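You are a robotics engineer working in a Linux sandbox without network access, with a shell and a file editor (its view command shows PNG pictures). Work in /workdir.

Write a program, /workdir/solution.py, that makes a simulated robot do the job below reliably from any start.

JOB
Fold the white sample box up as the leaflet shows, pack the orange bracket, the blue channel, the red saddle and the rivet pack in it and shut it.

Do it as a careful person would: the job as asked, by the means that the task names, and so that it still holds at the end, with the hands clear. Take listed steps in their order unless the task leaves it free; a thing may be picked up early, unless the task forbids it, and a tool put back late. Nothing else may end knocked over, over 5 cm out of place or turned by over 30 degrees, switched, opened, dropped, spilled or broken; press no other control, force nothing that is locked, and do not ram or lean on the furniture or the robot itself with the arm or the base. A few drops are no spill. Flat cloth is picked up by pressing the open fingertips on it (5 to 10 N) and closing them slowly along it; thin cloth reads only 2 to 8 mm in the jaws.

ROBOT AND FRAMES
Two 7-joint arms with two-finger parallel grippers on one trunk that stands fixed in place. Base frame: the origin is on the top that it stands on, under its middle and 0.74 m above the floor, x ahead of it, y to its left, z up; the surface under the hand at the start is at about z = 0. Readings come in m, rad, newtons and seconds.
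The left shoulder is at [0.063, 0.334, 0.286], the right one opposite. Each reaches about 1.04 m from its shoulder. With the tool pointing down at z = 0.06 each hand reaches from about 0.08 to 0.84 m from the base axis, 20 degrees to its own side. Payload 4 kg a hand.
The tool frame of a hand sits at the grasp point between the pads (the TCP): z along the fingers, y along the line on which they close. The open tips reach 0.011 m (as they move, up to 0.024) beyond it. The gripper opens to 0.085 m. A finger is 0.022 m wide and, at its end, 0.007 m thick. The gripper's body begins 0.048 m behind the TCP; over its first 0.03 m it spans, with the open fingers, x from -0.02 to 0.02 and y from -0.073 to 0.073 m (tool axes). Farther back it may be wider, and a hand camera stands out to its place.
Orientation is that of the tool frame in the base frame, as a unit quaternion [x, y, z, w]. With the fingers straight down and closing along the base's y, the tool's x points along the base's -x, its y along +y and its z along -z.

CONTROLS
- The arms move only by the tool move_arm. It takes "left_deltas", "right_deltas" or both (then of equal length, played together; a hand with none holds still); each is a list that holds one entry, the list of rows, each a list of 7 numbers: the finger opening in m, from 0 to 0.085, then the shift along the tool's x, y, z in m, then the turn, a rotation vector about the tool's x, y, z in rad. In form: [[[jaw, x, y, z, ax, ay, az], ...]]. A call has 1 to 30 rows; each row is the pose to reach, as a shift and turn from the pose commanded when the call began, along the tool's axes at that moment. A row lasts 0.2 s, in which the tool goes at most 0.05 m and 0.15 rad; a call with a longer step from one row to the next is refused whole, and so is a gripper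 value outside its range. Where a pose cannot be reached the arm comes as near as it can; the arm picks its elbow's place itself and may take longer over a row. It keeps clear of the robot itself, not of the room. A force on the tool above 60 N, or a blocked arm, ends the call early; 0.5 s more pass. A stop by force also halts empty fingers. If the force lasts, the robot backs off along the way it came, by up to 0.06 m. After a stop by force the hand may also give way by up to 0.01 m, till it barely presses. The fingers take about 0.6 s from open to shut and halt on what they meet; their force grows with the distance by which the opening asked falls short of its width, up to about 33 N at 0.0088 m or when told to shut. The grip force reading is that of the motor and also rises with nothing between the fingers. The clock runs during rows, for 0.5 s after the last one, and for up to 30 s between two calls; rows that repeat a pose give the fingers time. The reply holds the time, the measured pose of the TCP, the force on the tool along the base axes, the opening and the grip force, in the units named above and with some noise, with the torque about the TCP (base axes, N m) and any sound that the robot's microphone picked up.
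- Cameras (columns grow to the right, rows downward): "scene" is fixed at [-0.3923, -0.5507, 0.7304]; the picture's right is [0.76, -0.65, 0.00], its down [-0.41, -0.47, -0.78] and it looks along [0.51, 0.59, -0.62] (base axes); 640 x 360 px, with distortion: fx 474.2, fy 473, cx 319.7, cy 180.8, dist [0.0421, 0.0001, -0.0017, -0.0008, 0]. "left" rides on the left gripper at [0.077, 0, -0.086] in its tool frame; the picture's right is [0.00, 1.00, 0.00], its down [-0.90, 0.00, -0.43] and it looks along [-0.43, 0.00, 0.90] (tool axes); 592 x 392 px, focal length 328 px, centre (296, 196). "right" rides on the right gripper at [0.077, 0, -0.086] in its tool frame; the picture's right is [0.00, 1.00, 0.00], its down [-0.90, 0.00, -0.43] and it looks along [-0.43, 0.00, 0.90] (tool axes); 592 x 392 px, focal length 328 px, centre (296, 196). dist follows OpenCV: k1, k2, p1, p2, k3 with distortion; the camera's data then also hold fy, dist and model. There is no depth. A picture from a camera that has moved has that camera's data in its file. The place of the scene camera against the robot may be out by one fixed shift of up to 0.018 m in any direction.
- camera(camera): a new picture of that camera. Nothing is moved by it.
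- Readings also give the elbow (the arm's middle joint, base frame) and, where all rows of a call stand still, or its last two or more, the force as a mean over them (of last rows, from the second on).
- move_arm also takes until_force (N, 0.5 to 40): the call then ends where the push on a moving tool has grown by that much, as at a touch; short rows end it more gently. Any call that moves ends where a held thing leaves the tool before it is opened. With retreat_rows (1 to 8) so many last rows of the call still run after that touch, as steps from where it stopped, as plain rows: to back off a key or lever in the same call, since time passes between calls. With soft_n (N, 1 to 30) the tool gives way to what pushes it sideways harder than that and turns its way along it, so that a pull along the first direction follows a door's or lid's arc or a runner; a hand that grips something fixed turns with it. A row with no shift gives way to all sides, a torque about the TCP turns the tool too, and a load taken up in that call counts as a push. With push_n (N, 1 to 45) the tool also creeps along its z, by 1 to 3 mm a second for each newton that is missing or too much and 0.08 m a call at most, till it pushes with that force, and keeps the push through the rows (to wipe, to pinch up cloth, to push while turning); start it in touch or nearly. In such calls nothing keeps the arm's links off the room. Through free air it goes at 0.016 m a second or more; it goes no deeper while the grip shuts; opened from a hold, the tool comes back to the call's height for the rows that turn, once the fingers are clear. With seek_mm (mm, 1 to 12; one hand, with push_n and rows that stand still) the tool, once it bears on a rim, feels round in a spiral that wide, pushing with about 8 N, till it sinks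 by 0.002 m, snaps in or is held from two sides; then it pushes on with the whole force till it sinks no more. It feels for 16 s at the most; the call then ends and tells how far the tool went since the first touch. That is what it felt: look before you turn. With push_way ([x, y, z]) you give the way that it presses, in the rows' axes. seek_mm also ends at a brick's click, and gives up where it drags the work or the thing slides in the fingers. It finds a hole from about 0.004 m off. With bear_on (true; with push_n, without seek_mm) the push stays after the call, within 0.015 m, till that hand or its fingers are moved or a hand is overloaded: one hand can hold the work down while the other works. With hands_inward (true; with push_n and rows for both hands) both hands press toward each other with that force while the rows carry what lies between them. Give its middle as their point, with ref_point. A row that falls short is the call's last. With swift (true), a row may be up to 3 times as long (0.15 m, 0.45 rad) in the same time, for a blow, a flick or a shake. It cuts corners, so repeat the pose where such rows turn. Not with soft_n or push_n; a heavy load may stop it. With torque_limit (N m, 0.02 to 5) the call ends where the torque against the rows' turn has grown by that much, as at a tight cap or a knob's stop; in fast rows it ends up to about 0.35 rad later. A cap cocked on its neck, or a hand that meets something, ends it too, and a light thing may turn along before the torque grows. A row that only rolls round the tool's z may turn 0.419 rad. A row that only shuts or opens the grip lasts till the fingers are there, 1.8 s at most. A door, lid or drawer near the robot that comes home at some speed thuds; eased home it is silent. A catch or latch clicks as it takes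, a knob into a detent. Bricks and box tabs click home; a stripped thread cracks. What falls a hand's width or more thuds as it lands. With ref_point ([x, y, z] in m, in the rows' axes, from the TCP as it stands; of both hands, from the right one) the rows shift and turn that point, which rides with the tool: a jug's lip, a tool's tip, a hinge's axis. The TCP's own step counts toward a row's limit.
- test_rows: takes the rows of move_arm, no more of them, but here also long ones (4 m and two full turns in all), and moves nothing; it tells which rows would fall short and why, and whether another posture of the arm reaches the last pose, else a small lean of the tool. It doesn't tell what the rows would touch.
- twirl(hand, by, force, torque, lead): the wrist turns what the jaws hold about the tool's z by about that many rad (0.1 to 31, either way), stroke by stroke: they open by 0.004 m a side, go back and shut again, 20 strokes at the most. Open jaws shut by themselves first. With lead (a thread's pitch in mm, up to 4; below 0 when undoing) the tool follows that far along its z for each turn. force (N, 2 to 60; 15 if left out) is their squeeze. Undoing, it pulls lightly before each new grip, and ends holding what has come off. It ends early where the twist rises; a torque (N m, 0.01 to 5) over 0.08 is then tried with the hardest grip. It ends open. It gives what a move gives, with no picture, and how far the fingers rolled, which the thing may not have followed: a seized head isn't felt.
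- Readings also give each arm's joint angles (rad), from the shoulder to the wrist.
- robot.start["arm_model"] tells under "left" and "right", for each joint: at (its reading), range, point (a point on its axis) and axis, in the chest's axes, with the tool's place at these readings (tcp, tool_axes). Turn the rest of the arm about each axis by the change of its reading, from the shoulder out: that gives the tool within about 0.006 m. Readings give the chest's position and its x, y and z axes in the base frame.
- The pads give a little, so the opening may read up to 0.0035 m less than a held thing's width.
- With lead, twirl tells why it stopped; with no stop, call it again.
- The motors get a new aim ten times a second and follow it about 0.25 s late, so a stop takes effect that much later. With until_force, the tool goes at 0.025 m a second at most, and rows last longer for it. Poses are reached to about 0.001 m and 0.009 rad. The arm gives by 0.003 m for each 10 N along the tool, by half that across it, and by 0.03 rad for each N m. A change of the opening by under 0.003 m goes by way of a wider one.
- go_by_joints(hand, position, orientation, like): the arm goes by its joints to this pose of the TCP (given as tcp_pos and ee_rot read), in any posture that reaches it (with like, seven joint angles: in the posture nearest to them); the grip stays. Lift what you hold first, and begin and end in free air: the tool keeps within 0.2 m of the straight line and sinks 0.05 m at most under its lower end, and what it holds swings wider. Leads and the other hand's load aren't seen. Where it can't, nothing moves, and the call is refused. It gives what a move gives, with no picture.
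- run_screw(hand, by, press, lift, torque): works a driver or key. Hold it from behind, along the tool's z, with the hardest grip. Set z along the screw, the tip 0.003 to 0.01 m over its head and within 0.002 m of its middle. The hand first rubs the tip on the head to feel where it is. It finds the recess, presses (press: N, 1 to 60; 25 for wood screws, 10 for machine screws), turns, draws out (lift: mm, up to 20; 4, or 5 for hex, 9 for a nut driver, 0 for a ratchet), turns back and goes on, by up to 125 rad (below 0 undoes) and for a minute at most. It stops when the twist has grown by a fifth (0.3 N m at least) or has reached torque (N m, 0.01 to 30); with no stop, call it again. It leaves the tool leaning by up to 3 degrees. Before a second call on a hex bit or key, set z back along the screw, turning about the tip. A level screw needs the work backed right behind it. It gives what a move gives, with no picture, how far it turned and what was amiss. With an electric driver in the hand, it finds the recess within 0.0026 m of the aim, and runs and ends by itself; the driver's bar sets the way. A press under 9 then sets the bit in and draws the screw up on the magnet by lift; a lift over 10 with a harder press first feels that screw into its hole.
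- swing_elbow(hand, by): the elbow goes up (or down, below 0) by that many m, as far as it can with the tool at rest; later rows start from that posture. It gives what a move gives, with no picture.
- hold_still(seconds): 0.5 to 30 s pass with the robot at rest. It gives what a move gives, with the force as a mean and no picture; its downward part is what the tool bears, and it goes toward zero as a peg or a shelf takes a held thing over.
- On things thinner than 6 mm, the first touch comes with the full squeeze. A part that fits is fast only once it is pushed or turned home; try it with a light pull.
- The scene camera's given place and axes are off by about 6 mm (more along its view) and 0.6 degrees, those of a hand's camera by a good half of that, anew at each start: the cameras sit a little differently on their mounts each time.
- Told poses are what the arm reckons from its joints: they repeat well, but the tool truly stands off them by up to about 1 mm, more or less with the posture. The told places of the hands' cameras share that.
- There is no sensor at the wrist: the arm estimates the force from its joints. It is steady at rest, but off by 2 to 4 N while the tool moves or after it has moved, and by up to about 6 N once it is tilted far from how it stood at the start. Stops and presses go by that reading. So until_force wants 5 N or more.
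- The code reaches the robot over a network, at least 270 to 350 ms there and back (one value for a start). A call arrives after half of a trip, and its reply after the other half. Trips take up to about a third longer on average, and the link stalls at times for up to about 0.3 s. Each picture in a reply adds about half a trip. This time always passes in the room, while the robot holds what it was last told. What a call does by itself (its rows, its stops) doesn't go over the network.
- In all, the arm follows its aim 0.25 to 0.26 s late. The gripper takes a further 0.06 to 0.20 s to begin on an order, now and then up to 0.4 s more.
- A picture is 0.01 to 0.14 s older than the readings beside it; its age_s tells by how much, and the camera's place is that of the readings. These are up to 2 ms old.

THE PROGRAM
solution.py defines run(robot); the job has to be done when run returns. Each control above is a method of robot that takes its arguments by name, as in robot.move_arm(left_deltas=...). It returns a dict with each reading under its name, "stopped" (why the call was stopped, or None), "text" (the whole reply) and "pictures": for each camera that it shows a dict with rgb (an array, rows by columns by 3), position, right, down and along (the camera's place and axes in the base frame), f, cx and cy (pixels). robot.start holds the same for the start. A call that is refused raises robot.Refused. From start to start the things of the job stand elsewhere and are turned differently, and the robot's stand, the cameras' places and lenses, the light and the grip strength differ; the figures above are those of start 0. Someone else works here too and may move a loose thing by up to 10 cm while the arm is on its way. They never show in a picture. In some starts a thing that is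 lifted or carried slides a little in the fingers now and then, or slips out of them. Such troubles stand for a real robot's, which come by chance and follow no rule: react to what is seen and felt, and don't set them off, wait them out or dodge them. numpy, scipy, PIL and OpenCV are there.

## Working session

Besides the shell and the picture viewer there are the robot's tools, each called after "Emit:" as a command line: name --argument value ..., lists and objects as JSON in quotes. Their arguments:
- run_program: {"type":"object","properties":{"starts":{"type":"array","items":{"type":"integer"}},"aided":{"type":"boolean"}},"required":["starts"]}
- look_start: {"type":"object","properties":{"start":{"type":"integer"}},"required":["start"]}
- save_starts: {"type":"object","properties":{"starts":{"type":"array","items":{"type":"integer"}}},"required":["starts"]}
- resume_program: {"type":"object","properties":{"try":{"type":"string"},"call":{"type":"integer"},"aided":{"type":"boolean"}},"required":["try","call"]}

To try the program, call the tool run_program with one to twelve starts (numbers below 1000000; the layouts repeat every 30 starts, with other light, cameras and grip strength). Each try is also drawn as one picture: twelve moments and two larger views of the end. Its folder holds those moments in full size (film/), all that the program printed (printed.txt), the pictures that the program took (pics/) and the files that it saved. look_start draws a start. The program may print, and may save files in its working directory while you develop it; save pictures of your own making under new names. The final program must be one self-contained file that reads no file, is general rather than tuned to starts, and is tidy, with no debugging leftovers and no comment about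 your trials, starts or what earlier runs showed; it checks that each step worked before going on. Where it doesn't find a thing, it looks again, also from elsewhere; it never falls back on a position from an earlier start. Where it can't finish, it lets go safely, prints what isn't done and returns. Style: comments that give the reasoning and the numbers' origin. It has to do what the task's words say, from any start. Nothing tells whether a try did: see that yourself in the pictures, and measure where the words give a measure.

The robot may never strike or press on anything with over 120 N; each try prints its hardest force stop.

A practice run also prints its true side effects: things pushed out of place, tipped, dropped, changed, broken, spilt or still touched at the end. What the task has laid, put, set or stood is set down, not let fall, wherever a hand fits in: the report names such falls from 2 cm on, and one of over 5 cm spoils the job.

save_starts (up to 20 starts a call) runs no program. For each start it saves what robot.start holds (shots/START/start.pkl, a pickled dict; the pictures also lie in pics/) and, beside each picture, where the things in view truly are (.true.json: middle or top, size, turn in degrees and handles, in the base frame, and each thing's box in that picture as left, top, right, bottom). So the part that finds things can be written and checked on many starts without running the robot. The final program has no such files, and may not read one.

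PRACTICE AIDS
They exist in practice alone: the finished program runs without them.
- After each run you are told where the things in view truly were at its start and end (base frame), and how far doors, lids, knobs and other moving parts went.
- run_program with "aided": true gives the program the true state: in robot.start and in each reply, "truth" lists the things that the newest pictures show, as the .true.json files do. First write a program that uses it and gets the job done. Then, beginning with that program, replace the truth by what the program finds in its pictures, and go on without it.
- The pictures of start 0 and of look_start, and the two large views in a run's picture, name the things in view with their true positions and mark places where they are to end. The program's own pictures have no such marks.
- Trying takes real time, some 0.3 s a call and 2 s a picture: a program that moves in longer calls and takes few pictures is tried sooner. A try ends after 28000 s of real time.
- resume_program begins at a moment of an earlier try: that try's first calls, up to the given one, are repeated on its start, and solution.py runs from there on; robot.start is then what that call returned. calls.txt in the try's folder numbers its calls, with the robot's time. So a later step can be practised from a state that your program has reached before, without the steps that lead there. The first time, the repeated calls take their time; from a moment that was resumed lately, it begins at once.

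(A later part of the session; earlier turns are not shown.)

```bash
cd /workdir && cat dev/src/40_box.py dev/src/45_sight.py dev/src/47_parts.py
```

```text
# ---------------------------------------------------------------- the box
# The blank is given lying flat, in mm: origin on the table under the base's middle, u toward the
# lid, v to the left. The figures are measured from close pictures of the flat blank.

CARD = 3.0              # thickness; the creases bend about its middle
HALF = CARD / 2
WALL = 39.0             # height of the walls, from crease to crease or edge
DEPTH, WIDTH = 118.0, 193.0
EAR_AT = 55.7           # the ears' creases, from the middle of a side
ROLL_TOP, INNER = 7.0, 36.5
LID, WING, FLAP = 108.5, 30.3, 31.0

SIDES = {1: "left side", -1: "right side"}
WINGS = {1: "left wing", -1: "right wing"}
TABS = {1: "left tab", -1: "right tab"}
EARS = {(1, 1): "left back ear", (1, -1): "left front ear", (-1, 1): "right back ear", (-1, -1): "right front ear"}


class Panel:
    """A stiff piece of the card, joined to its parent by a crease."""

    def __init__(self, parent, crease, corners):
        self.parent = parent
        # The crease's frame: origin on the table, x outward over the panel, y along the crease.
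        self.crease = on_table(crease[0] * MM, crease[1] * MM, crease[2])
        self.corners = cv2.convexHull(np.float32(corners))[:, 0].astype(float) * MM
        self.runs = np.roll(self.corners, -1, 0) - self.corners
        self.normals = unit(self.runs[:, ::-1] * [1, -1])
        spans = zip(self.corners.min(0), self.corners.max(0))
        grid = itertools.product(*(np.linspace(low, high, int((high - low) / 0.014) + 2) for low, high in spans))
        self.balls = np.array([[u, v, HALF * MM, CARD * MM] for u, v in grid])

    def fold(self, degrees):
        return turn(-self.crease[:3, 1], degrees, self.crease[:3, 3] + UP * HALF * MM)

    def covers(self, points):
        return (points[:, :2] @ self.normals.T <= (self.corners * self.normals).sum(1)).all(1)


def make_panels():
    def both(*corners):
        return [(u, v * side) for u, v in corners for side in (1, -1)]

    panels = {
        "base": Panel(None, (59, 0, 180), both((-59, 96.5), (59, 96.5))),
        "front wall": Panel("base", (-59, 0, 180), both((-59, 97.5), (-98, 97.5))),
        "wall top": Panel("front wall", (-98, 0, 180), both((-98, 93.5), (-105, 93.5))),
        "inner wall": Panel("wall top", (-105, 0, 180), both((-105, 93.5), (-141.5, 90.5))),
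        "back wall": Panel("base", (59, 0, 0), both((59, 96), (98, 96))),
        "lid": Panel("back wall", (98, 0, 0), both((98, 92.7), (206.5, 92.7))),
        "flap": Panel("lid", (206.5, 0, 0), both((206.5, 87.3), (237.4, 75.8)))}
    for s in (1, -1):
        panels[SIDES[s]] = Panel("base", (0, 96.5 * s, 90 * s),
                                 [(u, v * s) for u in (-EAR_AT, EAR_AT) for v in (96.5, 135.5)])
        panels[TABS[s]] = Panel("inner wall", (-141.5, 52 * s, 180),
                                [(u, v * s) for u, v in ((-141.5, 35), (-145, 36), (-145, 68), (-141.5, 69))])
        wing = [(104.6, 92.7), (107.7, 101), (118.5, 112.5), (138, 123), (189, 123), (200.2, 92.7)]
        panels[WINGS[s]] = Panel("lid", (163, 92.7 * s, 90 * s), np.multiply(wing, (1, s)))
    for (s, end), name in EARS.items():
        tip = 104.3 - 1.4 * end
        ear = [(EAR_AT, 99), (tip, 99), (tip, 123.3), (85.3 - end, 133.3), (EAR_AT, 133.3)]
        panels[name] = Panel(SIDES[s], (EAR_AT * end, 116 * s, 90 - 90 * end), np.multiply(ear, (end, s)))
    return panels


PANELS = make_panels()


def on_blank(points):
    return np.any([panel.covers(points) for panel in PANELS.values()], 0)


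def outline(name):
    """Points every 5 mm round a panel, the outward direction at each, and whether the card is cut there."""
    panel, points, outward = PANELS[name], [], []
    for corner, run, normal in zip(panel.corners, panel.runs, panel.normals):
        n = int(np.linalg.norm(run) / 0.005)
        points += [[*(corner + run * (k + 0.5) / n), HALF * MM] for k in range(n)]
        outward += [[*normal, 0]] * n
    points, outward = np.array(points), np.array(outward)
    return points, outward, ~on_blank(points + outward * MM)


OUTLINES = {name: outline(name) for name in PANELS}


class Box:
    """Where the box lies and how far each crease is folded (degrees; 0 is flat, 90 square).

    The angle of the base is its tilt about the back crease. Each arm misjudges its own place by
    about 1 mm, so the left one finds the box shifted by split and the right one by the opposite.
    """

    def __init__(self, frame, angles=None, split=np.zeros(3)):
        self.frame, self.angles, self.split = frame, angles or dict.fromkeys(PANELS, 0.0), split

    def at(self, frame):
        return Box(frame, self.angles, self.split)

    def folded(self, angles):
        return Box(self.frame, {**self.angles, **angles}, self.split)

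    def frame_for(self, hand):
        return pose(SIDE[hand] * self.split) @ self.frame

    def places(self):
        """For each panel, the motion from the flat blank to where it is now."""
        places = {}
        for name, panel in PANELS.items():
            place = places.get(panel.parent, self.frame)
            places[name] = place @ panel.fold(self.angles[name]) if self.angles[name] else place
        return places

    def edges(self, names=PANELS):
        """Points round panels, the outward directions there, the panels' inner normals, and which are cut."""
        sets = [(apply(self.places[n], points), outward @ self.places[n][:3, :3].T,
                 np.tile(self.places[n][:3, 2], (len(cut), 1)), cut) for n in names for points, outward, cut in [OUTLINES[n]]]
        return [np.concatenate(column) for column in zip(*sets)]

    def balls(self, above=0.006):
        """The card above a height, as small balls."""
        balls = np.vstack([moved(self.places[name], panel.balls) for name, panel in PANELS.items()])
        return balls[balls[:, 2] > above]

    def sight(self, eye, points):
        """Tells for each point whether card lies in front of it, and whether card lies behind it."""
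        front, behind = np.zeros((2, len(points)), bool)
        reach = np.linalg.norm(points - eye, axis=1)
        for name, place in self.places.items():
            start, ends = ((p - place[:3, 3]) @ place[:3, :3] for p in (eye, points))
            share = (HALF * MM - start[2]) / (ends[:, 2] - start[2] + 1e-9)
            hit = PANELS[name].covers(start + share[:, None] * (ends - start))
            front |= hit & ((share - 1) * reach < -HALF * MM)
            behind |= hit & ((share - 1) * reach >= -HALF * MM)
        return front, behind


# ---------------------------------------------------------------- seeing

CELL = 0.004                                # m; the table is mapped in such squares
MAP_FROM, MAP_SIZE = np.array([-0.3, -0.7]), (250, 350)
MAP = np.dstack([*(np.mgrid[:MAP_SIZE[0], :MAP_SIZE[1]] * CELL + MAP_FROM[:, None, None]), np.zeros(MAP_SIZE)])
BROWN = np.array([0.42, 0.326, 0.254])      # the table's shares of red, green and blue where the card is grey
FAINT = 0.17                                # contrast; white on brown gives about 0.7, a crease's shadow 0.1


def cell_of(points):
    """The map's index of places, as a pair of arrays."""
    index = np.rint((np.asarray(points)[..., :2] - MAP_FROM) / CELL).astype(int)
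    return tuple(np.moveaxis(np.clip(index, 0, np.subtract(MAP_SIZE, 1)), -1, 0))


def nudge(six):
    return pose(six[:3], Rotation.from_rotvec(six[3:]).as_matrix())


def hues(rgb):
    """A picture's hues in degrees, its saturations, and where it has the table's colour."""
    hue, colour, _ = cv2.split(cv2.cvtColor(cv2.GaussianBlur(rgb, (0, 0), 0.8), cv2.COLOR_RGB2HSV))
    return wrap(hue - 100) + 100, colour, (colour > 0.22) & (colour < 0.62) & (np.abs(hue - 26) < 14)


class View:
    """A hand camera's picture, with the robot itself masked out."""

    def __init__(self, hand, picture, mounts, tool, jaw, balls):
        self.hand, self.mounts = hand, mounts
        self.told = pose(picture["position"], np.transpose([picture[k] for k in ("right", "down", "along")]))
        self.focal, self.middle = picture["f"], np.array([picture["cx"], picture["cy"]]) - 0.5
        # Each camera has its own colour cast, warm on average; the table's known brown takes it out.
        rgb = np.float32(picture["rgb"] / np.array([1.04, 1, 0.93]))
        browns = rgb[hues(rgb)[2]]
        if len(browns) > 5000:
            rgb *= BROWN / np.median(browns / np.maximum(browns.sum(1, keepdims=True), 1), 0)
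        hue, self.colour, table = hues(rgb)
        self.hue, self.table = hue, np.float32(table)
        # Both the table and the card's cut edges are brown, so blue, and blue over red, set the
        # white faces off from them; the logarithm makes that contrast the same in light and shade.
        red, _, blue = cv2.split(cv2.GaussianBlur(rgb, (0, 0), 0.6))
        self.white = 0.7 * np.log((blue + 10) * (blue + 3) / (red + 3))
        self.clear = np.ones(hue.shape, np.float32)
        self.clear[290:] = 0        # the gripper's links fill the rows below
        for side in (1, -1):
            pad = itertools.product((-0.013, 0.0125), side * (jaw / 2 + np.array([-0.003, 0.016])),
                                    (-0.02, tip_length(jaw) + 0.001))
            cv2.fillConvexPoly(self.clear, cv2.convexHull(np.int32(self.pixels(apply(tool, list(pad))))), 0)
        rays = unit(np.dstack([*(np.mgrid[:hue.shape[0], :hue.shape[1]][::-1] - self.middle[:, None, None]),
                               np.full(hue.shape, self.focal)])) @ self.told[:3, :3].T
        for ball in balls:
            line = ball[:3] - self.told[:3, 3]
            self.clear[rays @ line > np.sqrt(max(line @ line - (ball[3] + 0.008) ** 2, 0))] = 0

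    @property
    def camera(self):
        return self.told @ nudge(self.mounts[self.hand])

    def pixels(self, points):
        camera = self.camera
        local = (points - camera[:3, 3]) @ camera[:3, :3]
        return self.middle + self.focal * local[..., :2] / np.maximum(local[..., 2:], 0.001)

    def place(self, pixel, height):
        """The point at a height that a pixel shows."""
        camera = self.camera
        ray = camera[:3, :3] @ [*(pixel - self.middle), self.focal]
        return camera[:3, 3] + ray * (height - camera[2, 3]) / ray[2]


def sample(image, pixels):
    return map_coordinates(image, np.moveaxis(pixels, -1, 0)[::-1], order=1)


def table_map(views, height=0.0):
    """The plane at a height, from above: 1 where table shows there, -1 where it does not, 0 unseen."""
    total, count = 0, 0
    for view in views:
        pixels = view.pixels(MAP + UP * height)
        seen = sample(view.clear, pixels)
        total, count = total + seen * (2 * sample(view.table, pixels) - 1), count + seen
    return total / np.maximum(count, 1)


def search_box(views, box):
    """Rough places of the box, one for each half turn: table just outside its edges, none just inside."""
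    *edges, cut = box.at(np.eye(4)).edges()
    points, outward, normals = (a[cut][::2] for a in edges)
    step = 0.007 * unit((outward - normals) * [1, 1, 0] + 1e-6)
    levels = np.rint(points[:, 2] / 0.02).astype(int)
    maps = {k: np.pad(table_map(views, k * 0.02), 70) for k in set(levels)}
    found = []
    for degrees in range(0, 360, 3):
        score = np.zeros(MAP_SIZE)
        for sign in (1, -1):
            shifts = np.rint(apply(turn(UP, degrees), points + sign * step) / CELL).astype(int) + 70
            for level, (i, j, _) in zip(levels, shifts):
                score += sign * maps[level][i:i + MAP_SIZE[0], j:j + MAP_SIZE[1]]
        found.append((score.max(), *(MAP_FROM + CELL * np.array(np.unravel_index(score.argmax(), MAP_SIZE))), degrees))
    best = max(found)
    rival = max(f for f in found if abs(wrap(f[3] - best[3])) > 90)
    return [box.at(on_table(*f[1:])) for f in (best, rival)]


Rims = collections.namedtuple("Rims", "index face pixels across length bright")


def bright(face, normal):
    """An outer face that is not turned up gets its light from the table, and may look just as brown."""
    return (face > 0) | (normal[..., 2] > 0.4)


def rims(view, box, names=PANELS):
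    """Where a view should show white card next to brown.

    A cut edge has a rim on each face. If the edge is turned toward the camera, the rim on the face
    in view counts, and the other one too where card lies behind it. If it is turned away, only
    the first one does, and like a crease only against the table. Gives the edge points' indices,
    their faces (1 inner, -1 outer) and, in the picture, their places, the directions from white
    to brown and the lengths of edge that they stand for.
    """
    box = box.at(box.frame_for(view.hand))
    points, outward, normals, cut = (np.concatenate([a, a]) for a in box.edges(names))
    index, face = np.arange(len(points)) % (len(points) // 2), np.repeat([1, -1], len(points) // 2)
    normals = normals * face[:, None]
    points = points + normals * HALF * MM
    eye = view.camera[:3, 3]
    toward = unit(eye - points)
    face_shown, edge_shown = (normals * toward).sum(1), (outward * toward).sum(1)
    brown = unit(outward * face_shown[:, None] - normals * edge_shown[:, None])
    hidden, backed = box.sight(eye, points - brown * 2 * MM)
    covered, on_card = box.sight(eye, points + brown * 3 * MM)
    pixels = view.pixels(points)
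    valid = np.where(cut & (edge_shown > 0.45), backed, (face_shown > 0.3) & ~on_card & ~covered)
    valid &= ~hidden & (sample(view.clear, pixels) > 0.99)
    along = view.pixels(points + np.cross(normals, outward) * 5 * MM) - pixels + 1e-9
    across = unit(along)[:, ::-1] * [1, -1]
    across *= np.sign(((view.pixels(points + brown * MM) - pixels) * across).sum(1))[:, None]
    return Rims(*(a[valid] for a in (index, face, pixels, across, np.hypot(*along.T), bright(face, normals) | (face_shown < 0))))


def contrast(view, rim, offsets):
    """The fall from white to brown at offsets across rims, averaged a little along them."""
    across = rim.across[:, None]
    places = rim.pixels[:, None] + offsets[:, None] * across
    places = places + np.array([-2, 0, 2])[:, None, None, None] * (across[..., ::-1] * [1, -1])
    clear = (sample(view.clear, places - across) * sample(view.clear, places + across)).min(0) > 0.99
    return (sample(view.white, places - across) - sample(view.white, places + across)).mean(0) * clear


def match_rims(view, box, reach, names):
    """Like rims, but moved to the edges that the picture shows within reach of them."""
    rim, offsets = rims(view, box, names), np.arange(-reach, reach + 0.1, 0.25)
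    falls = contrast(view, rim, offsets)
    off = offsets[(falls * (1 - 0.3 * np.abs(offsets) / reach)).argmax(1)]
    return Rims(*(a[falls.max(1) > FAINT] for a in rim._replace(pixels=rim.pixels + off[:, None] * rim.across)))


def rim_falls(views, box, names=PANELS):
    """The contrast at each rim that the views should show clearly, or do show, and its length in pixels."""
    falls, lengths, sure = np.hstack([(contrast(view, rim, np.linspace(-1.5, 1.5, 4)).max(1), rim.length, rim.bright)
                                      for view in views for rim in [rims(view, box, names)]])
    return np.array([falls, lengths])[:, (sure > 0) | (falls > FAINT)]


def fit_box(views, box, creases=(), calibrate=False, names=PANELS):
    """Fits the box's place and the given creases to the pictures, and the cameras' mounts if asked.

    Gives the box and the share of its rims that the pictures show where they should be.
    """
    def build(x):
        if calibrate:
            views[0].mounts.update(zip(HANDS, x[-12:].reshape(2, 6) * MM))
        return Box(box.frame @ on_table(x[0] * MM, x[1] * MM, x[2]), box.angles, MM * np.append(x[3:5], 0)).folded(
            {name: box.angles[name] + change for name, change in zip(creases, x[5:])})

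    def misses(x):
        trial = build(x)
        points, _, normals, _ = trial.edges(names)
        off = np.concatenate([
            ((view.pixels(points[i] + normals[i] * face[:, None] * HALF * MM + SIDE[view.hand] * trial.split)
              - pixels) * across).sum(1) for view, (i, face, pixels, across, *_) in zip(views, matches)])
        # A miss counts as no more than a third of the reach, so that a wrongly matched rim does not pull.
        return np.concatenate([off / np.hypot(1, 3 * off / reach), x / spread])

    # What the pictures leave open stays as it was: mm and degrees, then mm and mrad of the mounts.
    spread = np.array([20, 20, 10, 0.3, 0.3] + [4] * len(creases) + [8, 8, 8, 15, 15, 15] * 2 * calibrate)
    x = np.zeros(len(spread))
    for reach in (10, 5, 3):
        matches = [match_rims(view, build(x), reach, names) for view in views]
        x = least_squares(misses, x, max_nfev=12).x
    falls, _ = rim_falls(views, build(x), names)
    return build(x), (falls > FAINT).sum() / max(len(falls), 40)


def support(views, box, names=PANELS):
    """How well the pictures bear a box out: by the rims of the named panels, and by what its card covers.

    A pixel of rim counts 1, or -1 where it is missing; ten pixels of table under the card also count -1.
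    """
    falls, lengths = rim_falls(views, box, names)
    total = np.clip(falls / FAINT - 1, -1, 1) @ lengths
    for view in views:
        shown = np.zeros((2, *view.clear.shape), np.uint8)      # shaded and bright faces
        for name, place in box.places.items():
            corners = apply(place, np.insert(PANELS[name].corners, 2, HALF * MM, 1))
            face = np.sign((view.told[:3, 3] - corners[0]) @ place[:3, 2])
            cv2.fillConvexPoly(shown[int(bright(face, face * place[:3, 2]))], np.int32(view.pixels(corners)), 1)
        total += np.sum(view.clear * np.where(view.table, -0.1 * (shown[1] > shown[0]), 0.03 * shown.max(0)))
    return total


def fit_folding(views, box, foldings):
    """Fits a box whose creases are near one of the foldings (sets of angles); gives what fit_box gives."""
    moving = []
    for name, panel in PANELS.items():
        if name in foldings[0] or panel.parent in moving:
            moving.append(name)
    if "base" not in moving:
        box, share = fit_box(views, box, names=[name for name in PANELS if name not in moving])
    if not moving:
        return box, share
    trials = sorted(map(box.folded, foldings), key=lambda trial: -support(views, trial, moving))
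    creases = [name for name in foldings[0] if name != "wall top"]      # too narrow for its angle to show
    return max((fit_box(views, trial, creases) for trial in trials[:2 + len(trials) // 100]),
               key=lambda fit: support(views, fit[0]))


# ---------------------------------------------------------------- the parts and the table

def block(x, y, z):
    return list(itertools.product(x, y, z))


class Part:
    """A part in its own frame: origin on the table under its middle, x along its length."""

    def __init__(self, hues, corners, grips, slot):
        self.hues = hues                        # the range of its median hue, in degrees
        self.corners = MM * np.array(corners)   # their convex hull is its outline
        self.grips = grips                      # best first: closing direction (degrees), middle (y), width (mm)
        self.slot = slot * MM                   # its place across the box
        far = np.abs(self.corners).max(0) - 0.005
        self.balls = np.array([[*p, 0.005] for p in block(
            np.linspace(-far[0], far[0], 7), np.linspace(-far[1], far[1], 4), (0.008, far[2]))])


# In the order of packing: the channel is best taken by its long sides, so it goes in while
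# there is room beside it. The slots leave 10 mm between the parts, and keep red and orange apart.
PARTS = {
    "blue channel": Part((205, 240), block((-30, 30), (-15, 15), (0, 24)),
                         [(90, 0, 30), (0, 9, 60), (0, -9, 60)], -23),
    "orange bracket": Part((5.5, 21), block((-25, 25), (-16, 16), (0, 2.5)) + block((-25, 25), (13.5, 16), (28,)),
                           [(0, 8, 50), (90, 14.7, 2.5)], 62),
    "rivet pack": Part((36, 56), block((-27.5, 27.5), (-17, 17), (0, 24)), [(0, 0, 55), (90, 0, 34)], 19),
    "red saddle": Part((-8, 5.5), block((-28, 28), (-15, 15), (0, 2.5)) + block((-13.5, 13.5), (-15, 15), (24,)),
                       [(0, 0, 27), (90, 0, 30)], -63)}

COMPASS = np.transpose([cosd(np.arange(24) * 15), sind(np.arange(24) * 15)])


def blobs(view, part):
    """The patches of a part's colour and size: each one's rough place, and its extent all round.

    An extent does not count where the robot or the picture's border may have cut it short.
    """
    low, high = part.hues
    # The table has a hue of 26 and a saturation of up to 0.52; the parts have 0.4 under a sheen.
    vivid = view.colour > np.interp(np.abs(view.hue - 26), (6, 12, 60), (0.58, 0.37, 0.4))
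    mask = vivid & (view.hue > low - 6) & (view.hue < high + 6)
    count, labels, stats, middles = cv2.connectedComponentsWithStats(
        cv2.morphologyEx(np.uint8(mask), cv2.MORPH_OPEN, np.ones((3, 3))))
    for k in range(1, count):
        place = view.place(middles[k], 0.012)
        scale = (place - view.camera[:3, 3]) @ view.camera[:3, 2] / view.focal
        if stats[k, cv2.CC_STAT_AREA] > 80 and 0.018 < scale * np.sqrt(stats[k, cv2.CC_STAT_AREA]) < 0.07 \
                and low < np.median(view.hue[labels == k]) <= high:
            pixels = np.argwhere(labels == k)[:, ::-1]
            ends = pixels[(pixels @ COMPASS.T).argmax(0)]
            yield view, place, (ends * COMPASS).sum(1) + 0.7, sample(view.clear, ends[:, None] + 3 * COMPASS).min(1) > 0.9


def find_part(views, name, box):
    """The frame at which a part's outline agrees with the pictures, or None."""
    part = PARTS[name]
    patches = [patch for view in views for patch in blobs(view, part)]
    groups = [[p for p in patches if np.linalg.norm(p[1] - patch[1]) < 0.03] for patch in patches]
    groups = [(sum(p[3].sum() for p in group), group) for group in groups]
    for _, group in sorted((g for g in groups if g[0] >= 15), key=lambda g: -g[0]):
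        floor = CARD * MM * PANELS["base"].covers(apply(np.linalg.inv(box.frame), [group[0][1]]))[0]

        def misses(x):
            corners = apply(raised(on_table(x[0] * MM, x[1] * MM, x[2]), floor), part.corners)
            return np.concatenate([((view.pixels(corners) @ COMPASS.T).max(0) - extent)[counts]
                                   for view, _, extent, counts in group])

        fit = min((least_squares(misses, [*group[0][1][:2] / MM, degrees], loss="soft_l1", max_nfev=20)
                   for degrees in range(20, 360, 60)), key=lambda fit: fit.cost)
        if np.median(np.abs(fit.fun)) < 4:
            return raised(on_table(fit.x[0] * MM, fit.x[1] * MM, fit.x[2]), floor)
    return None


def distances(mask):
    """For each cell of the map, how far it is to the nearest marked one."""
    return cv2.distanceTransform(np.uint8(~mask), cv2.DIST_L2, 5) * CELL


class Ground:
    """Where the table is bare, and what stands on it besides the things of the job."""

    def __init__(self, views, box, parts):
        table = table_map(views)
        flat = apply(np.linalg.inv(box.frame), MAP.reshape(-1, 3))
        ours = distances(on_blank(flat).reshape(MAP_SIZE)) < 0.01
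        for frame in parts:
            ours |= np.linalg.norm(MAP - frame[:3, 3], axis=2) < 0.05
        top = np.zeros(MAP_SIZE, np.uint8)
        seen = cv2.erode(np.uint8(table > 0.5), np.ones((7, 7)))
        cv2.fillConvexPoly(top, cv2.convexHull(np.argwhere(seen)[:, ::-1]), 1)
        strange = cv2.morphologyEx(np.uint8((table < -0.9) & ~ours) * top, cv2.MORPH_OPEN, np.ones((5, 5))) > 0
        self.ends = MAP[top > 0][:, 1].min(), MAP[top > 0][:, 1].max()
        self.free = distances(strange)
        self.bare = distances(cv2.medianBlur(np.uint8((table < 0.2) & ~ours | (top == 0)), 5) > 0)
        # Anything strange is taken to be shaped like the leaflet, a board that leans away from the
        # robot at 54 degrees and is 0.27 m high. It may also stand unseen behind the mast: one
        # huge ball keeps the arms in front of that slope.
        balls = [[-0.06 - 5 * sind(54), 0, -5 * cosd(54), 5]]
        for column, marks in zip(MAP.transpose(1, 0, 2)[::7], (strange & (MAP[..., 0] > 0)).T[::7]):
            for x, y, _ in column[marks][:50:7]:
                balls.append([x, y, min((x - column[marks][0, 0]) * 1.38, 0.27) - 0.025, 0.02])
        self.balls = np.array(balls)
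```

```bash
cd /workdir && cat dev/src/50_strokes.py
```

```text
# ---------------------------------------------------------------- strokes
# A stroke is a list of (tool pose, jaw, pace). Those below are given in a crease's frame: origin
# on the table under the crease, x outward over the flat panel, z up; lengths are in mm.
# Open fingers curl at a push on their backs, so the card is pushed with the shut fingers' narrow
# side. A crease springs back to about 0.55 of the angle that it was held at, so a panel that is
# to stand by itself is folded to some 150 degrees, held for 3 s and let back slowly.

EDGE_AXES = [hand_axes(way, (0, lean)) for lean in (0, 12, -12) for way in (0, 180)]
DWELL = 15      # rows


def tip(x, y, z, axes, pace=2 * SLOW):
    return tip_at(MM * np.array([x, y, z]), axes), 0, pace


def face(x, y, z, axes, pace=2 * SLOW):
    """The shut fingers with their inward side at x and their lowest corner at z."""
    tool = tip(x, y, z, axes)[0]
    tool[0, 3] += MM * x - apply(tool, finger_corners()[::2])[:, 0].min()
    return tool, 0, pace


def corner(x, z, axes, side, pace=2 * SLOW):
    """The shut fingers with the inward (side -1) or outward (1) edge of their tips at x and z."""
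    edge = axes @ [0.011 * side * np.sign(axes[0, 0]), 0, tip_length(0)]
    return pose(MM * np.array([x, 0, z]) - edge, axes), 0, pace


def middle(x, y, z, axes, jaw=0):
    """The point midway between the fingertips at a place, with an opening in mm."""
    return pose(MM * np.array([x, y, z]) - axes[:, 2] * tip_length(jaw * MM), axes), jaw * MM, 2 * SLOW


def holding(x, ys=(0,), leans=(15, 25, 35), asides=(0, -40, 40, -80, 80)):
    """Ways to hold the card down behind a crease, leaning away from the other hand."""
    return [[tip(x, y, CARD, hand_axes(way, (-lean * cosd(aside), lean * sind(aside))))]
            for lean in leans for y in ys for aside in asides for way in (180, 110, 250)]


def fold_up(axes, length, over):
    """Folds a panel that already stands off the table to an angle, and lets it come back."""
    def on_back(angle, radius):
        return face(radius * cosd(angle) + HALF * sind(angle), 0, HALF + radius * sind(angle) - HALF * cosd(angle), axes)

    # Up to square the fingers' side bears on the panel's edge, which is 0.28 of its length above their tips.
    stroke = [face(length + 5, 0, 0.5, axes, EASY)] + [
        face(length * cosd(a) + HALF * sind(a) - np.interp(a, (25, 60), (3, 0.6)), 0, length * (sind(a) - 0.28), axes)
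        for a in np.linspace(17, 92, 12)]
    stroke += [on_back(a, length - 6.5) for a in np.linspace(92, min(over, 125), 5)]
    stroke += [tip(length * cosd(over) + 3, 0, length * sind(over), axes) if over > 125 else stroke[-1]] * DWELL
    return stroke + [on_back(a, length - 8.5) for a in np.linspace(over - 8, 0.42 * over, 12)]


def fold_ear(way, lean, end, start, over):
    """Sweeps an ear of a standing side round and lets it back; end is the sign of its crease's y.

    The fingers push low down, where the base keeps the side from giving way. As the ear still
    levers the side out a little, they finish with a push on the side.
    """
    def behind(angle, side):
        ear = turn((0, -1, 0), side, UP * HALF * MM) @ turn((end, 0, 0), angle, MM * np.array([0, end * EAR_AT, HALF]))
        point, inward = apply(ear, MM * np.array([5.5, end * (EAR_AT + 36), 0])), ear[:3, 2]
        point[2] = max(point[2], 0.007)
        tool = tip_at(point, hand_axes(way + 15 * end, lean - 7 * inward[:2]))
        tool[:2, 3] -= inward[:2] * ((apply(tool, finger_corners()) - point) @ inward).max()
        return tool, 0, EASY

    stroke = [behind(a, np.interp(a, (70, 130), (82, 90))) for a in np.linspace(start, over, 19)]
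    stroke += stroke[-1:] * DWELL + [behind(a, 90) for a in np.linspace(over, 65, 9)]
    axes = hand_axes(way, lean)
    return stroke + [face(12, end * 82, 25, axes, EASY), face(12, end * 40, 25, axes, EASY),
                     face(-0.5, end * 40, 25, axes, SLOW), face(12, end * 40, 25, axes, SLOW)]


def crimp(way, angle):
    """Breaks the front wall's upper creases, which a push on its edge would leave straight.

    The upright fingers shut on the slanting wall, just beyond those creases.
    """
    lift = 38 * (sind(angle) - sind(47))
    rows = [(52, 80, 36, 0), (52, 40 + lift, 36, 0), (44, 38, 18, 0), (38, 35, 4, 0), (38, 35, 0, 0)]
    rows += [(40, 25, 0, -12)] * DWELL + [(33, 39, 0, 0), (33, 40, 10, 0), (33, 40, 20, 0), (33, 85, 30, 0)]
    return [middle(x, 0, z, hand_axes(way, (lean, 0)), jaw) for x, z, jaw, lean in rows]


# The path (x, z, lean) on which the flat of the fingertips leads the inner wall's edge over the
# ears. It runs some 5 mm inside of the edge's free path, so that friction keeps hold of it.
ROLL = np.array([(30, 59, 12), (15, 62, 8), (0, 63, 4), (-15, 60, 0), (-25, 52, 0), (-33, 40.5, 0), (-35, 30, 0),
                 (-33, 19, -4), (-25, 12, -8), (-18, 9, -10), (-14, 8, -10), (-24, 7, 0)])


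def roll_in(way, aside, angles):
    """Rolls the inner wall in from the given angles of the three creases, and stays in front of it."""
    slopes = np.cumsum(angles)
    (x, z), spot = [[WALL, ROLL_TOP, INNER], [WALL, ROLL_TOP, 15]] @ np.transpose([cosd(slopes), sind(slopes)]) + (0, HALF)
    if slopes[2] < 112:
        ahead = ROLL[np.argmax(ROLL[:, 0] < x - 5):]
        lean = ahead[0, 2]
        path = [(x + 3, z + 20, lean), (x + 3, z + 4, lean), (x, z - 9, lean), *ahead]
    elif slopes[2] < 200:      # it has been in before and leans too far for that, so it is led by its back
        turns = np.degrees(np.arctan2(spot[1], spot[0])) + np.linspace(0, 88 - angles[0], 6)
        radius = np.hypot(*spot) - 3
        path = [(*(spot + (14, 25)), 0), (*(spot + (13, 4)), 0), *((radius * cosd(a) + 11, radius * sind(a), 0) for a in turns),
                (-25, 45, 0), *ROLL[5:]]
    else:
        path = [(-50, 50, 0), (-50, 19, 0), *ROLL[-5:]]
    return [middle(x, 0, z, hand_axes(way, (lean, aside))) for x, z, lean in path]


def tip_up(axes):
    """Lifts the tray by its front wall about the back crease, and lets it down to where it stays.

    The frame's x runs from that crease to the front wall, whose face is at 119.5; the 4 mm less
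    make the friction that lifts it.
    """
    def at(angle, radius=115.5, pace=EASY):
        return face(radius * cosd(angle + 6), 0, HALF + radius * sind(angle + 6), axes, pace)
    return ([at(0, 128), at(0, pace=SLOW)] + [at(a) for a in np.linspace(0, 91, 16)] + [at(91)] * DWELL
            + [at(a) for a in np.linspace(90, 48, 9)] + [at(48, 135, 2 * SLOW)])


def on_lid(back, lid, along, flap=None):
    """A point (x, z) of the lid's outer face in the back crease's frame, or with flap, of the flap's edge."""
    point, way = np.array([WALL * cosd(back), HALF + WALL * sind(back)]), back + lid
    point += along * np.array([cosd(way), sind(way)])
    if flap is not None:
        way += flap
        point += FLAP * np.array([cosd(way), sind(way)])
    return point + HALF * np.array([sind(way), -cosd(way)])


def lid_finger(back, lid, way, aside, down=0.0, pace=EASY):
    """The fingers behind the lid. As it comes over they move toward its crease, where they also hold the box."""
    slope = back + lid
    if slope < 90:
        x, z = on_lid(back, lid, LID) - (0, 10)
    else:
        x, z = on_lid(back, lid, np.interp(slope, (95, 110, 125), (95, 70, 45)))
    return corner(x, z - down, hand_axes(way, (np.interp(slope, (95, 110, 170, 180), (0, 6, 6, 0)), aside)), -1, pace)


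def swing_lid(way, aside, back, lid):
    """Brings the open lid over the tray; the back wall takes most of the turn until it meets the ears."""
    turns = np.linspace(0, max(143 - back - lid, 0), 16)
    backs = np.minimum(back + 0.85 * turns, 90)
    stroke = [lid_finger(b, back + lid + t - b, way, aside) for b, t in zip(backs, turns)]
    return [(pose((0.02, 0, 0)) @ stroke[0][0], 0, 2 * EASY), *stroke]


def bend_flap(aside, path):
    """The inner edge of the fingertips along a path (x, z) in front of the flap."""
    return [corner(x, z, hand_axes(180, (-8, aside)), 1) for x, z in path]


# The path that bends the flap under the half shut lid. It sinks less than the flap's edge would,
# which keeps the lid pressed on the hand that holds it. It ends 6.5 mm beyond the inner wall's
# face, which allows for the arm's give and for the error in the box's place.
BEND = [(-140, 56), (-134, 62), (-120, 62), (-112, 56), (-107, 51), (-103, 48)]
```

```bash
cd /workdir && cat dev/src/55_bench.py; cat dev/t_full.py; cat dev/brief.sh dev/last.sh dev/build.sh
```

```text
# ---------------------------------------------------------------- the workplace

MIDDLE = pose((0.047, 0, 0))        # the flat blank fits in the smallest circle about this point
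RADIUS = 0.11                       # m; the mean distance of its area from there
ABOVE = 0.09                        # m; fingertips at this height pass over walls and parts


def key_poses(tools, height):
    """Seven poses that stand for a piece of work, from above its start to above its end."""
    tools = [tools[k] for k in np.rint(np.linspace(0, len(tools) - 1, 5)).astype(int)]
    return np.array([hover(tools[0], height), *tools, hover(tools[-1], height)])


def push_spots():
    """Where a finger can move the flat blank: a point, and the outward directions of the edges there.

    A plain edge has one, a notch has two, and a spot on top of the card has none.
    """
    points, outward, _, cut = Box(np.eye(4)).edges()
    spots = [(point * [1, 1, 0], out[None]) for point, out in zip(points[cut][::4], outward[cut][::4])
             for ends in [point + 0.011 * np.outer((1, -1), np.cross(UP, out))]
             if on_blank(ends - 0.003 * out).all() and not on_blank(ends + 0.016 * out).any()]
    for u, v, ways in ((102.9, 95.9, (0, 137)), (-105.7, 93.5, (95, 180)), (-120, 70, ()), (0, 70, ()), (150, 70, ())):
        spots += [(MM * np.array([u, v * s, 0]), np.reshape([(cosd(way), sind(way) * s, 0) for way in ways], (-1, 3)))
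                  for s in (1, -1)]
    return spots


def against(frame, spot, axes, off):
    """The shut fingertips down at the table, a little off the edges of a spot."""
    point, outward = apply(frame, spot[0]), spot[1] @ frame[:3, :3].T
    tool = tip_at(point, axes)
    sole = apply(tool, block(np.linspace(-0.011, 0.011, 12), np.linspace(-0.0065, 0.0065, 7), [tip_length(0)]))
    return pose(np.linalg.pinv(outward) @ (off - ((sole[sole[:, 2] < CARD * MM] - point) @ outward.T).min(0))) @ tool


def push_miss(spots, motion):
    """By how much fingers at these spots fail to give the blank a motion, from 0 to 1.

    A flat thing slides along the force on it and turns with that force's moment, taken at the
    mean radius of its area. The friction at an edge is not trusted fully, and that on top of the
    card even less: it slips under a finger almost as readily as on the table.
    """
    def miss(friction):
        pushes = [(point - MIDDLE[:3, 3], side * friction * np.cross(UP, out) - out) for point, outward in spots
                  for out in (outward if len(outward) else block((1, -1), (1, -1), [0])) for side in (1, -1)]
        return nnls(np.transpose([force + np.cross(arm, force) / RADIUS for arm, force in pushes]), motion)[1]
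    return (miss(0.1) + 2 * miss(0.4)) / 3 + 0.2 * sum(not len(outward) for _, outward in spots)


class Bench:
    """Keeps track of where the box and the parts are, and moves them about."""

    def __init__(self, robot):
        self.rig = Rig(robot)
        self.box = Box(np.eye(4))
        self.foldings = None
        self.parts = {}
        self.ground = None

    def travel(self, goals):
        self.rig.travel(goals, self.box.balls(LOW))

    def follow(self, box):
        """Takes note of the box's new state; the parts in it have come along."""
        motion = box.frame @ np.linalg.inv(self.box.frame)
        self.parts.update({name: motion @ frame for name, frame in self.parts.items() if self.inside(name, 0.015)})
        self.box = box

    # ------------------------------------------------------------ looking

    def look_from(self, place, lean=0):
        """A picture from each hand, with the left one at a place and the right one opposite."""
        self.travel({h: self.rig.goal(h, place, hand_axes(0, (lean, 0))) for h in HANDS})
        return [self.rig.look(h) for h in HANDS]

    def overview(self, spread):
        """Pictures of the whole workplace, from ahead and from straight above."""
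        return self.look_from((0.4, spread, 0.45), -28) + self.look_from((0.195 + spread / 2, spread, 0.42))

    def look_at(self, targets, ways, distance, hands=HANDS):
        """A picture of the first target within easy reach, with the camera facing one of the ways."""
        leans = [(0, 0), (12, 0), (0, 12), (0, -12), (12, 12), (12, -12)]
        runs = np.array([[viewpoint(target, hand_axes(way, lean), distance)]
                         for target in targets for lean in leans for way in ways])
        plan = self.rig.plan_one(runs, np.linspace(0, -0.5, len(runs)), hands)
        if plan.ease < 0.2:
            return []
        self.travel(plan.goals)
        return [self.rig.look(plan.hand)]

    def search(self, views):
        """The box wherever the pictures show it, and the share of its rims that they show."""
        return max((fit_box(views, box) for box in search_box(views, self.box)), key=lambda fit: fit[1])

    def survey(self):
        """Finds everything. The flat blank, seen from all sides, also tells how the cameras sit."""
        rig = self.rig
        rig.play({h: rig.path(h, [(hover(rig.aim[h], 0.32), 0, 2 * EASY)]) for h in HANDS})
        for spread in (0.15, 0.25, 0.12):
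            high = self.overview(spread)
            self.box = self.search(high)[0]
            self.map_ground(high)
            views, targets = list(high), apply(self.box.frame, [(0.047, 0, 0), (-0.02, 0, 0), (0.12, 0, 0)])
            for hand, side in zip(HANDS, (1, -1)):
                for way, distance in ((50, 0.24), (-40, 0.22), (-110, 0.34), (-170, 0.24)):
                    views += self.look_at(targets, [side * way, side * (way + 25)], distance, [hand])
            self.box, share = fit_box(views, self.box, calibrate=True)
            if share > 0.85:
                self.map_ground(high)
                for name in PARTS:
                    self.see_part(name, views)
                return
        raise Trouble("the flat box was not found")

    def map_ground(self, views):
        parts = [find_part(views, name, self.box) for name in PARTS]
        self.ground = Ground(views, self.box, [frame for frame in parts if frame is not None])
        self.rig.room = self.ground.balls
        self.rig.walls[:, 1] = np.add(self.ground.ends, (-0.135, 0.135))      # one stands 0.14 m beside the table

    def see_part(self, name, views):
        """Finds a part in these pictures or else in new ones; tells whether these were enough."""
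        for spread in (None, 0.15, 0.3, 0.42):
            frame = find_part(self.overview(spread) if spread else views, name, self.box)
            if frame is not None:
                self.parts[name] = frame
                return not spread
        raise Trouble(f"the {name} was not found")

    def see_box(self, foldings=None, from_above=False):
        """Measures the box anew; tells whether the hands could stay where they are for it.

        After work on creases, foldings lists the angles that they may have now. Several creases
        in a row are only told apart with the help of pictures from above. Without foldings, only
        those with a long lever are measured, as they settle a little with every touch.
        """
        self.foldings = foldings = foldings or [
            {name: angle for name in ("base", "back wall", "lid") if (angle := self.box.angles[name]) > 10}]
        views = [self.rig.look(h) for h in HANDS] + (self.look_from((0.27, 0.13, 0.24)) if from_above else [])
        for spread in (None, 0.15, 0.25):
            views = self.overview(spread) if spread else views
            box, share = fit_folding(views, self.box, foldings)
            if share < 0.75:      # it may have been moved, or the raised tray may have come down
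                starts = [self.box.folded({"base": 0}), *search_box(views, self.box.folded(foldings[len(foldings) // 2]))]
                box, share = max([(box, share)] + [fit_folding(views, start, foldings) for start in starts],
                                 key=lambda fit: support(views, fit[0]))
            if share > (0.55 if spread else 0.66):
                self.follow(box if box.angles["base"] > 10 else box.folded({"base": 0}))
                return not spread
        raise Trouble("the box was not found")

    # ------------------------------------------------------------ moving the parts

    def obstacles(self, but=None):
        parts = [moved(frame, PARTS[name].balls) for name, frame in self.parts.items() if name != but]
        return np.vstack([self.box.balls(), *parts])

    def part_way(self, name, goal, height):
        """The frames through which a part is carried to a goal at a height, or None if the lid is in the way."""
        start, end = (raised(frame, height - frame[2, 3]) for frame in (self.parts[name], goal))
        for x in (max(start[0, 3], 0.13), end[0, 3]):      # first out from beside the mast, or round the lid
            bend = pose((x - start[0, 3], 0, 0)) @ start
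            frames = [bend, *between(bend, end, 0.01, 0.1)]
            if gap(np.array([moved(frame, PARTS[name].balls) for frame in frames]), self.box.balls(0.03)).min() > 0.003:
                return np.array([self.parts[name], start, *key_poses(frames, 0)[1:-1], goal])
        return None

    def plan_part(self, name, goals, height):
        """How to carry a part to one of the goals at a height: the plan, its poses and the grip's width."""
        around, options = self.obstacles(name), []
        ways = [way for goal in goals if (way := self.part_way(name, goal, height)) is not None]
        for grip, flip, lean in itertools.product(PARTS[name].grips, (-90, 90), range(-30, 31, 10)):
            direction, middle, width = grip
            liking = 0.15 * (grip == PARTS[name].grips[0]) - abs(lean) / 100
            # The tips stay 6 mm up, above card and flanges; the pads' middle is 9 mm higher.
            grasp = on_table(0, middle * MM, direction + flip) @ tip_at(
                np.array([-0.009 * sind(lean), 0, 0.006]), hand_axes(0, (lean, 0)), width * MM)
            hand = np.vstack([finger_balls((width + 9) * MM), HAND_BALLS[4:]])
            for rank, way in enumerate(ways):
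                tools = way @ grasp
                room = min(gap(moved(tools[k], hand), around) for k in (0, -1))
                if room > 0:
                    options.append(([hover(tools[0], ABOVE), *tools, hover(tools[-1], ABOVE)], width * MM,
                                    liking + 50 * min(room, 0.006) - rank / 50))
        if not options:
            return None
        plan = self.rig.plan_one(np.array([o[0] for o in options]), np.array([o[2] for o in options]))
        return (plan, *options[plan.work][:2]) if plan.ease > 0.05 else None

    def move_part(self, name, goals, height):
        """Tries once to carry a part to one of the goals; tells whether there was a way to.

        Afterwards its place is known again, whether it arrived, had been moved or slipped out.
        """
        rig, expected = self.rig, self.parts[name]
        choice = self.plan_part(name, goals, height)
        if not choice:
            return False
        plan, run, width = choice
        hand, wide = plan.hand, width + 0.012
        self.travel(plan.goals)
        rig.grip(hand, max(wide, 0.05))      # shut, the fingers would hide the part's near end
        stayed = self.see_part(name, [rig.look(hand)])
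        # All parts but the bracket look the same after half a turn, and nobody turns it that far.
        frame = min((self.parts[name] @ turn(UP, flip) for flip in (0, 180)), key=lambda f: apart(f, expected))
        if np.linalg.norm(frame[:3, 3] - expected[:3, 3]) > 0.008 or apart(frame, expected) > 0.025:
            return True
        if not stayed:
            self.travel(plan.goals)
            rig.grip(hand, wide)
        grasp = frame @ np.linalg.inv(expected) @ run[1]
        with self.rig.attempt():
            rig.move(hand, [(hover(grasp, ABOVE), wide, SLOW), (hover(grasp, 0.045), wide, EASY)])
            if rig.move(hand, [(grasp, wide, 2 * SLOW)], until_force=8):
                raise Trouble(f"the fingers do not get round the {name}")
            rig.grip(hand, max(width - 0.012, 0))
            if not self.holds(hand, width):
                raise Trouble(f"the {name} is not properly between the fingers")
            rig.move(hand, [(raised(grasp, height - frame[2, 3]), rig.jaw[hand], EASY)]
                     + [(tool, rig.jaw[hand], 2 * EASY) for tool in run[3:-2]])
        if self.holds(hand, width):
            down = raised(rig.aim[hand], run[-2][2, 3] - 0.001 - rig.aim[hand][2, 3])
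            rig.move(hand, [(down, rig.jaw[hand], SLOW)], until_force=7)
        rig.grip(hand, max(width, rig.width(hand)) + 0.008)
        rig.leave([hand], ABOVE)
        rig.grip(hand, max(wide, 0.05))
        self.see_part(name, [rig.look(hand)])
        return True

    def holds(self, hand, width):
        """The pads give, so the opening may read up to 3.5 mm less than what they hold."""
        return max(width - 0.005, 0.0003) < self.rig.width(hand) < width + 0.003

    def set_aside(self, name, taken, near, headings):
        """Tries to put a part on bare table near a place, away from the taken ground and the other parts."""
        others = np.array([frame[:3, 3] for n, frame in self.parts.items() if n != name])
        free = (self.ground.bare > 0.04) & (taken > 0.06) & (np.abs(MAP - (0.27, 0, 0)) < (0.12, 0.45, 1)).all(2)
        spots = sorted((spot for spot in MAP[::8, ::8][free[::8, ::8]] if np.linalg.norm(others - spot, axis=1).min() > 0.08),
                       key=lambda spot: np.linalg.norm(spot - near))
        spots = spots[:2] + spots[2::len(spots) // 6 + 1]
        return self.move_part(name, [on_table(*spot[:2], degrees) for spot in spots for degrees in headings], 0.036)

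    def swept(self, frames):
        """For each cell of the map, how far it is from the box in any of these frames."""
        mask = np.zeros(MAP_SIZE, bool)
        for frame in frames:
            mask[cell_of(self.box.at(frame).balls(0))] = True
        return distances(mask)

    def clear_way(self, frames):
        """Sets aside the parts that the box would sweep in these frames, the most awkward first."""
        swept = self.swept(frames)
        for _ in range(16):
            in_way = sorted((frame[0, 3], name, frame) for name, frame in self.parts.items()
                            if swept[cell_of(frame[:3, 3])] < 0.045 and not self.inside(name, 0.015))
            if not in_way:
                return
            if not any(self.set_aside(name, swept, frame[:3, 3], heading(frame) + np.array([0, 70, -70]))
                       for _, name, frame in in_way):
                break
        raise Trouble("a part lies in the way of the box")

    def inside(self, name, slack=0.0):
        """Whether a part lies in the tray, clear of where the lid's flap and wings go."""
        corners = apply(np.linalg.inv(self.box.frame) @ self.parts[name], PARTS[name].corners)
        return self.box.angles["inner wall"] > 60 and (np.abs(corners[:, :2] - (0.003, 0)) - slack < (0.04, 0.085)).all()

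    # ------------------------------------------------------------ moving the box

    def room_round(self, frame):
        """The distance from the box's lower edges to anything that stands on the table."""
        points = self.box.at(frame).edges()[0]
        return (self.ground.free[cell_of(points)] + points[:, 2] / 2).min()

    def route(self, goal):
        """Frames from the box's place to the goal that give way to what stands ahead or behind."""
        frames = between(self.box.frame @ MIDDLE, goal @ MIDDLE, 0.012, 0.1) @ np.linalg.inv(MIDDLE)
        shifts = [pose((x * MM, 0, 0)) for x in sorted(range(-40, 41, 5), key=abs)]
        return [max(shifts @ frame, key=lambda f: min(self.room_round(f), 0.008)) for frame in frames[:-1]] + [goal]

    def approach(self, plan):
        """Takes the hands above their work; tells whether the box is still where the plan took it to be."""
        if plan.ease <= 0:
            raise Trouble("the hands cannot reach the box")
        planned = self.box.frame
        self.travel(plan.goals)
        stayed = self.see_box()
        if apart(planned, self.box.frame) > 0.008:
            return False
        if not stayed:
            self.travel(plan.goals)
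        return True

    def plan_push(self, frames):
        """How to push the blank through frames: the plan, and for each hand the poses along its way."""
        step = np.linalg.inv(frames[0] @ MIDDLE) @ frames[-1] @ MIDDLE
        shift, spin = apply(turn(UP, -heading(step) / 2), step[:3, 3]), UP * np.radians(heading(step))
        spots = [(point, outward) for point, outward in push_spots()
                 if min(outward @ unit(shift + np.cross(spin, point - MIDDLE[:3, 3])), default=-1) < -0.3]
        axes = [hand_axes(way, lean) for lean in ((0, 0), (14, 0), (8, 14), (8, -14), (26, 0)) for way in (0, 90, -90)]
        options, around = [], self.obstacles()
        for a, (k, spot) in itertools.product(axes, enumerate(spots)):
            ways = [against(frames[0], spot, a, 0.006)] + [against(frame, spot, a, MM) for frame in frames]
            if min(gap(moved(tool, HAND_BALLS), around) for tool in ways[::2]) > 0.008:
                options.append((k, ways))
        index, runs = [k for k, _ in options], np.array([key_poses(ways, ABOVE) for _, ways in options])
        liking = -3 * np.array([[push_miss((a, b), unit(shift + RADIUS * spin)) for a in spots] for b in spots])
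        liking = liking[np.ix_(index, index)]
        plan = max(self.rig.plan_two(runs, runs, liking), self.rig.plan_one(runs, liking.diagonal() - 0.5),
                   key=lambda plan: plan.score)
        return plan, {hand: options[k][1] for hand, k in ((plan.hand, plan.work), (other(plan.hand), plan.help))
                      if k is not None}

    def push(self, route):
        """Pushes the flat blank along the first part of a route."""
        rig = self.rig
        for count in (8, 4):
            frames = [self.box.frame, *route[:count]]
            plan, ways = self.plan_push(frames)
            if plan.ease > 0.25 and plan.score > 0.1:
                break
        if self.approach(plan):
            ways = {hand: self.box.frame_for(hand) @ np.linalg.inv(frames[0]) @ way for hand, way in ways.items()}
            with self.rig.attempt():
                rig.play({hand: rig.path(hand, [(hover(way[0], 0.005), 0, 2 * EASY), (way[0], 0, SLOW)])
                          for hand, way in ways.items()})
                rig.play({hand: [(pose(place, a[:3, :3]), 0) for a, b in zip(way, way[1:])
                                 for place in np.linspace(a[:3, 3], b[:3, 3], 4)[1:]] for hand, way in ways.items()})
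            rig.play({hand: rig.path(hand, [(hover(rig.aim[hand], ABOVE), 0, 2 * EASY)]) for hand in ways})
            self.box = self.box.at(frames[-1])
            self.see_box()

    def carry(self, route, sides):
        """Takes the box by one of its standing sides and leads it along the first part of a route."""
        rig, places, jaw = self.rig, self.box.at(np.eye(4)).places, 0.018
        grasps = [tip_at(apply(places[name] @ crease, MM * np.array([WALL, 0, HALF])) - 0.014 * UP,
                         crease[:3, :3] @ hand_axes(way, (0, lean)))
                  for lean in (0, 12, -12, 24, -24) for name in sides for crease in [PANELS[name].crease] for way in (90, -90)]
        for count in (20, 8, 3):
            frames = [self.box.frame, *route[:count]]
            runs = np.array([key_poses(frames @ grasp, 0.12) for grasp in grasps])
            plan = rig.plan_one(runs, np.linspace(0, -0.2, len(runs)))
            if plan.ease > 0.25:
                break
        if self.approach(plan):
            hand, grasp = plan.hand, grasps[plan.work]
            with self.rig.attempt():
                rig.grip(hand, jaw)
                rig.move(hand, [(self.box.frame @ grasp @ pose(-0.025 * UP), jaw, EASY), (self.box.frame @ grasp, jaw, 2 * SLOW)])
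                rig.grip(hand, 0)
                rig.move(hand, [(frame @ grasp, 0, EASY) for frame in frames[1:]])
            frame = rig.aim[hand] @ np.linalg.inv(grasp)
            self.follow(self.box.at(on_table(*frame[:2, 3], heading(frame))))
            rig.grip(hand, jaw)
            rig.leave([hand], 0.12)
            self.see_box()

    def shift(self, goal):
        """Brings the box to another place on the table."""
        for _ in until(lambda: apart(self.box.frame, goal) < 0.012, 20, "the box does not follow the hands"):
            route = self.route(goal)
            self.clear_way(route)
            if standing := [name for name in SIDES.values() if self.box.angles[name] > 70]:
                self.carry(route, standing)
            else:
                self.push(route)

    def stations(self, home):
        """Places for the box, nearest to home first, with table under its base and nothing standing close."""
        frames = [pose((x, y, 0)) @ home @ turn(UP, degrees) for x in np.arange(-3, 4) * 0.02
                  for y in np.arange(-3, 4) * 0.04 for degrees in (0, 25, -25)]
        return sorted((f for f in frames if self.room_round(f) > 0.02 and self.ground.bare[cell_of(f[:3, 3])] > 0.075),
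                      key=lambda f: apart(f, home))


def steps(B):
    return [('SURVEY',B.make_room),('SIDES',B.raise_sides),('EARS',B.turn_ears_in),('FRONT',B.raise_front_wall),('ROLL',B.roll_front_wall),
     ('BACK',B.raise_back_wall),('WINGS',B.turn_wings_and_flap_in),('PACK',B.pack),('SHUT',B.shut_lid)]
def go(robot,a='SURVEY',b='SHUT',skip=(),pre=None):
    B=Job(robot)
    if a!='SURVEY': restore(B)
    watch(B,robot); S=steps(B); N=[s[0] for s in S]
    if pre: pre(B)
    for n,f in S[N.index(a):N.index(b)+1]:
        if n not in skip:
            print(n)
            if not B.see_through(f): print('FAILED'); return B
    print('END')
    if b=='SHUT': B.let_go()
    return B
def test(robot): go(robot)
#!/bin/bash
/workdir/dev/last.sh "^[A-Z]|Broke|SOUGHT|Trouble|ease (-|0.[012])|\] [a-zR]|Error|TRAVEL cost ([4-9].|...)$|POST|\) 82" | grep -v "changed by as much\|heard: click,click$" | sed 's/; the commanded pose.*//; s/ LW=.* \[.*\] l e/ l e/' | cut -c1-170 | awk '/^[A-Z]+$/{printf "%s ",$0;n=1;next}{if(n)print "";n=0;print}'
#!/bin/bash
date; n=$(ls /workdir/runs | tail -1 | cut -d_ -f1); for d in /workdir/runs/${n}_*; do echo "== $(basename $d)"; if [ -n "$1" ]; then grep -E "$1" $d/log.txt; else cat $d/log.txt; fi; done
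#!/bin/bash
cd /workdir; cat dev/src/*.py > dev/lib.py
if [ -n "$1" ]; then cat dev/lib.py dev/dbg.py "$@" > solution.py; else cp dev/lib.py solution.py; fi
python3 -m py_compile solution.py
```

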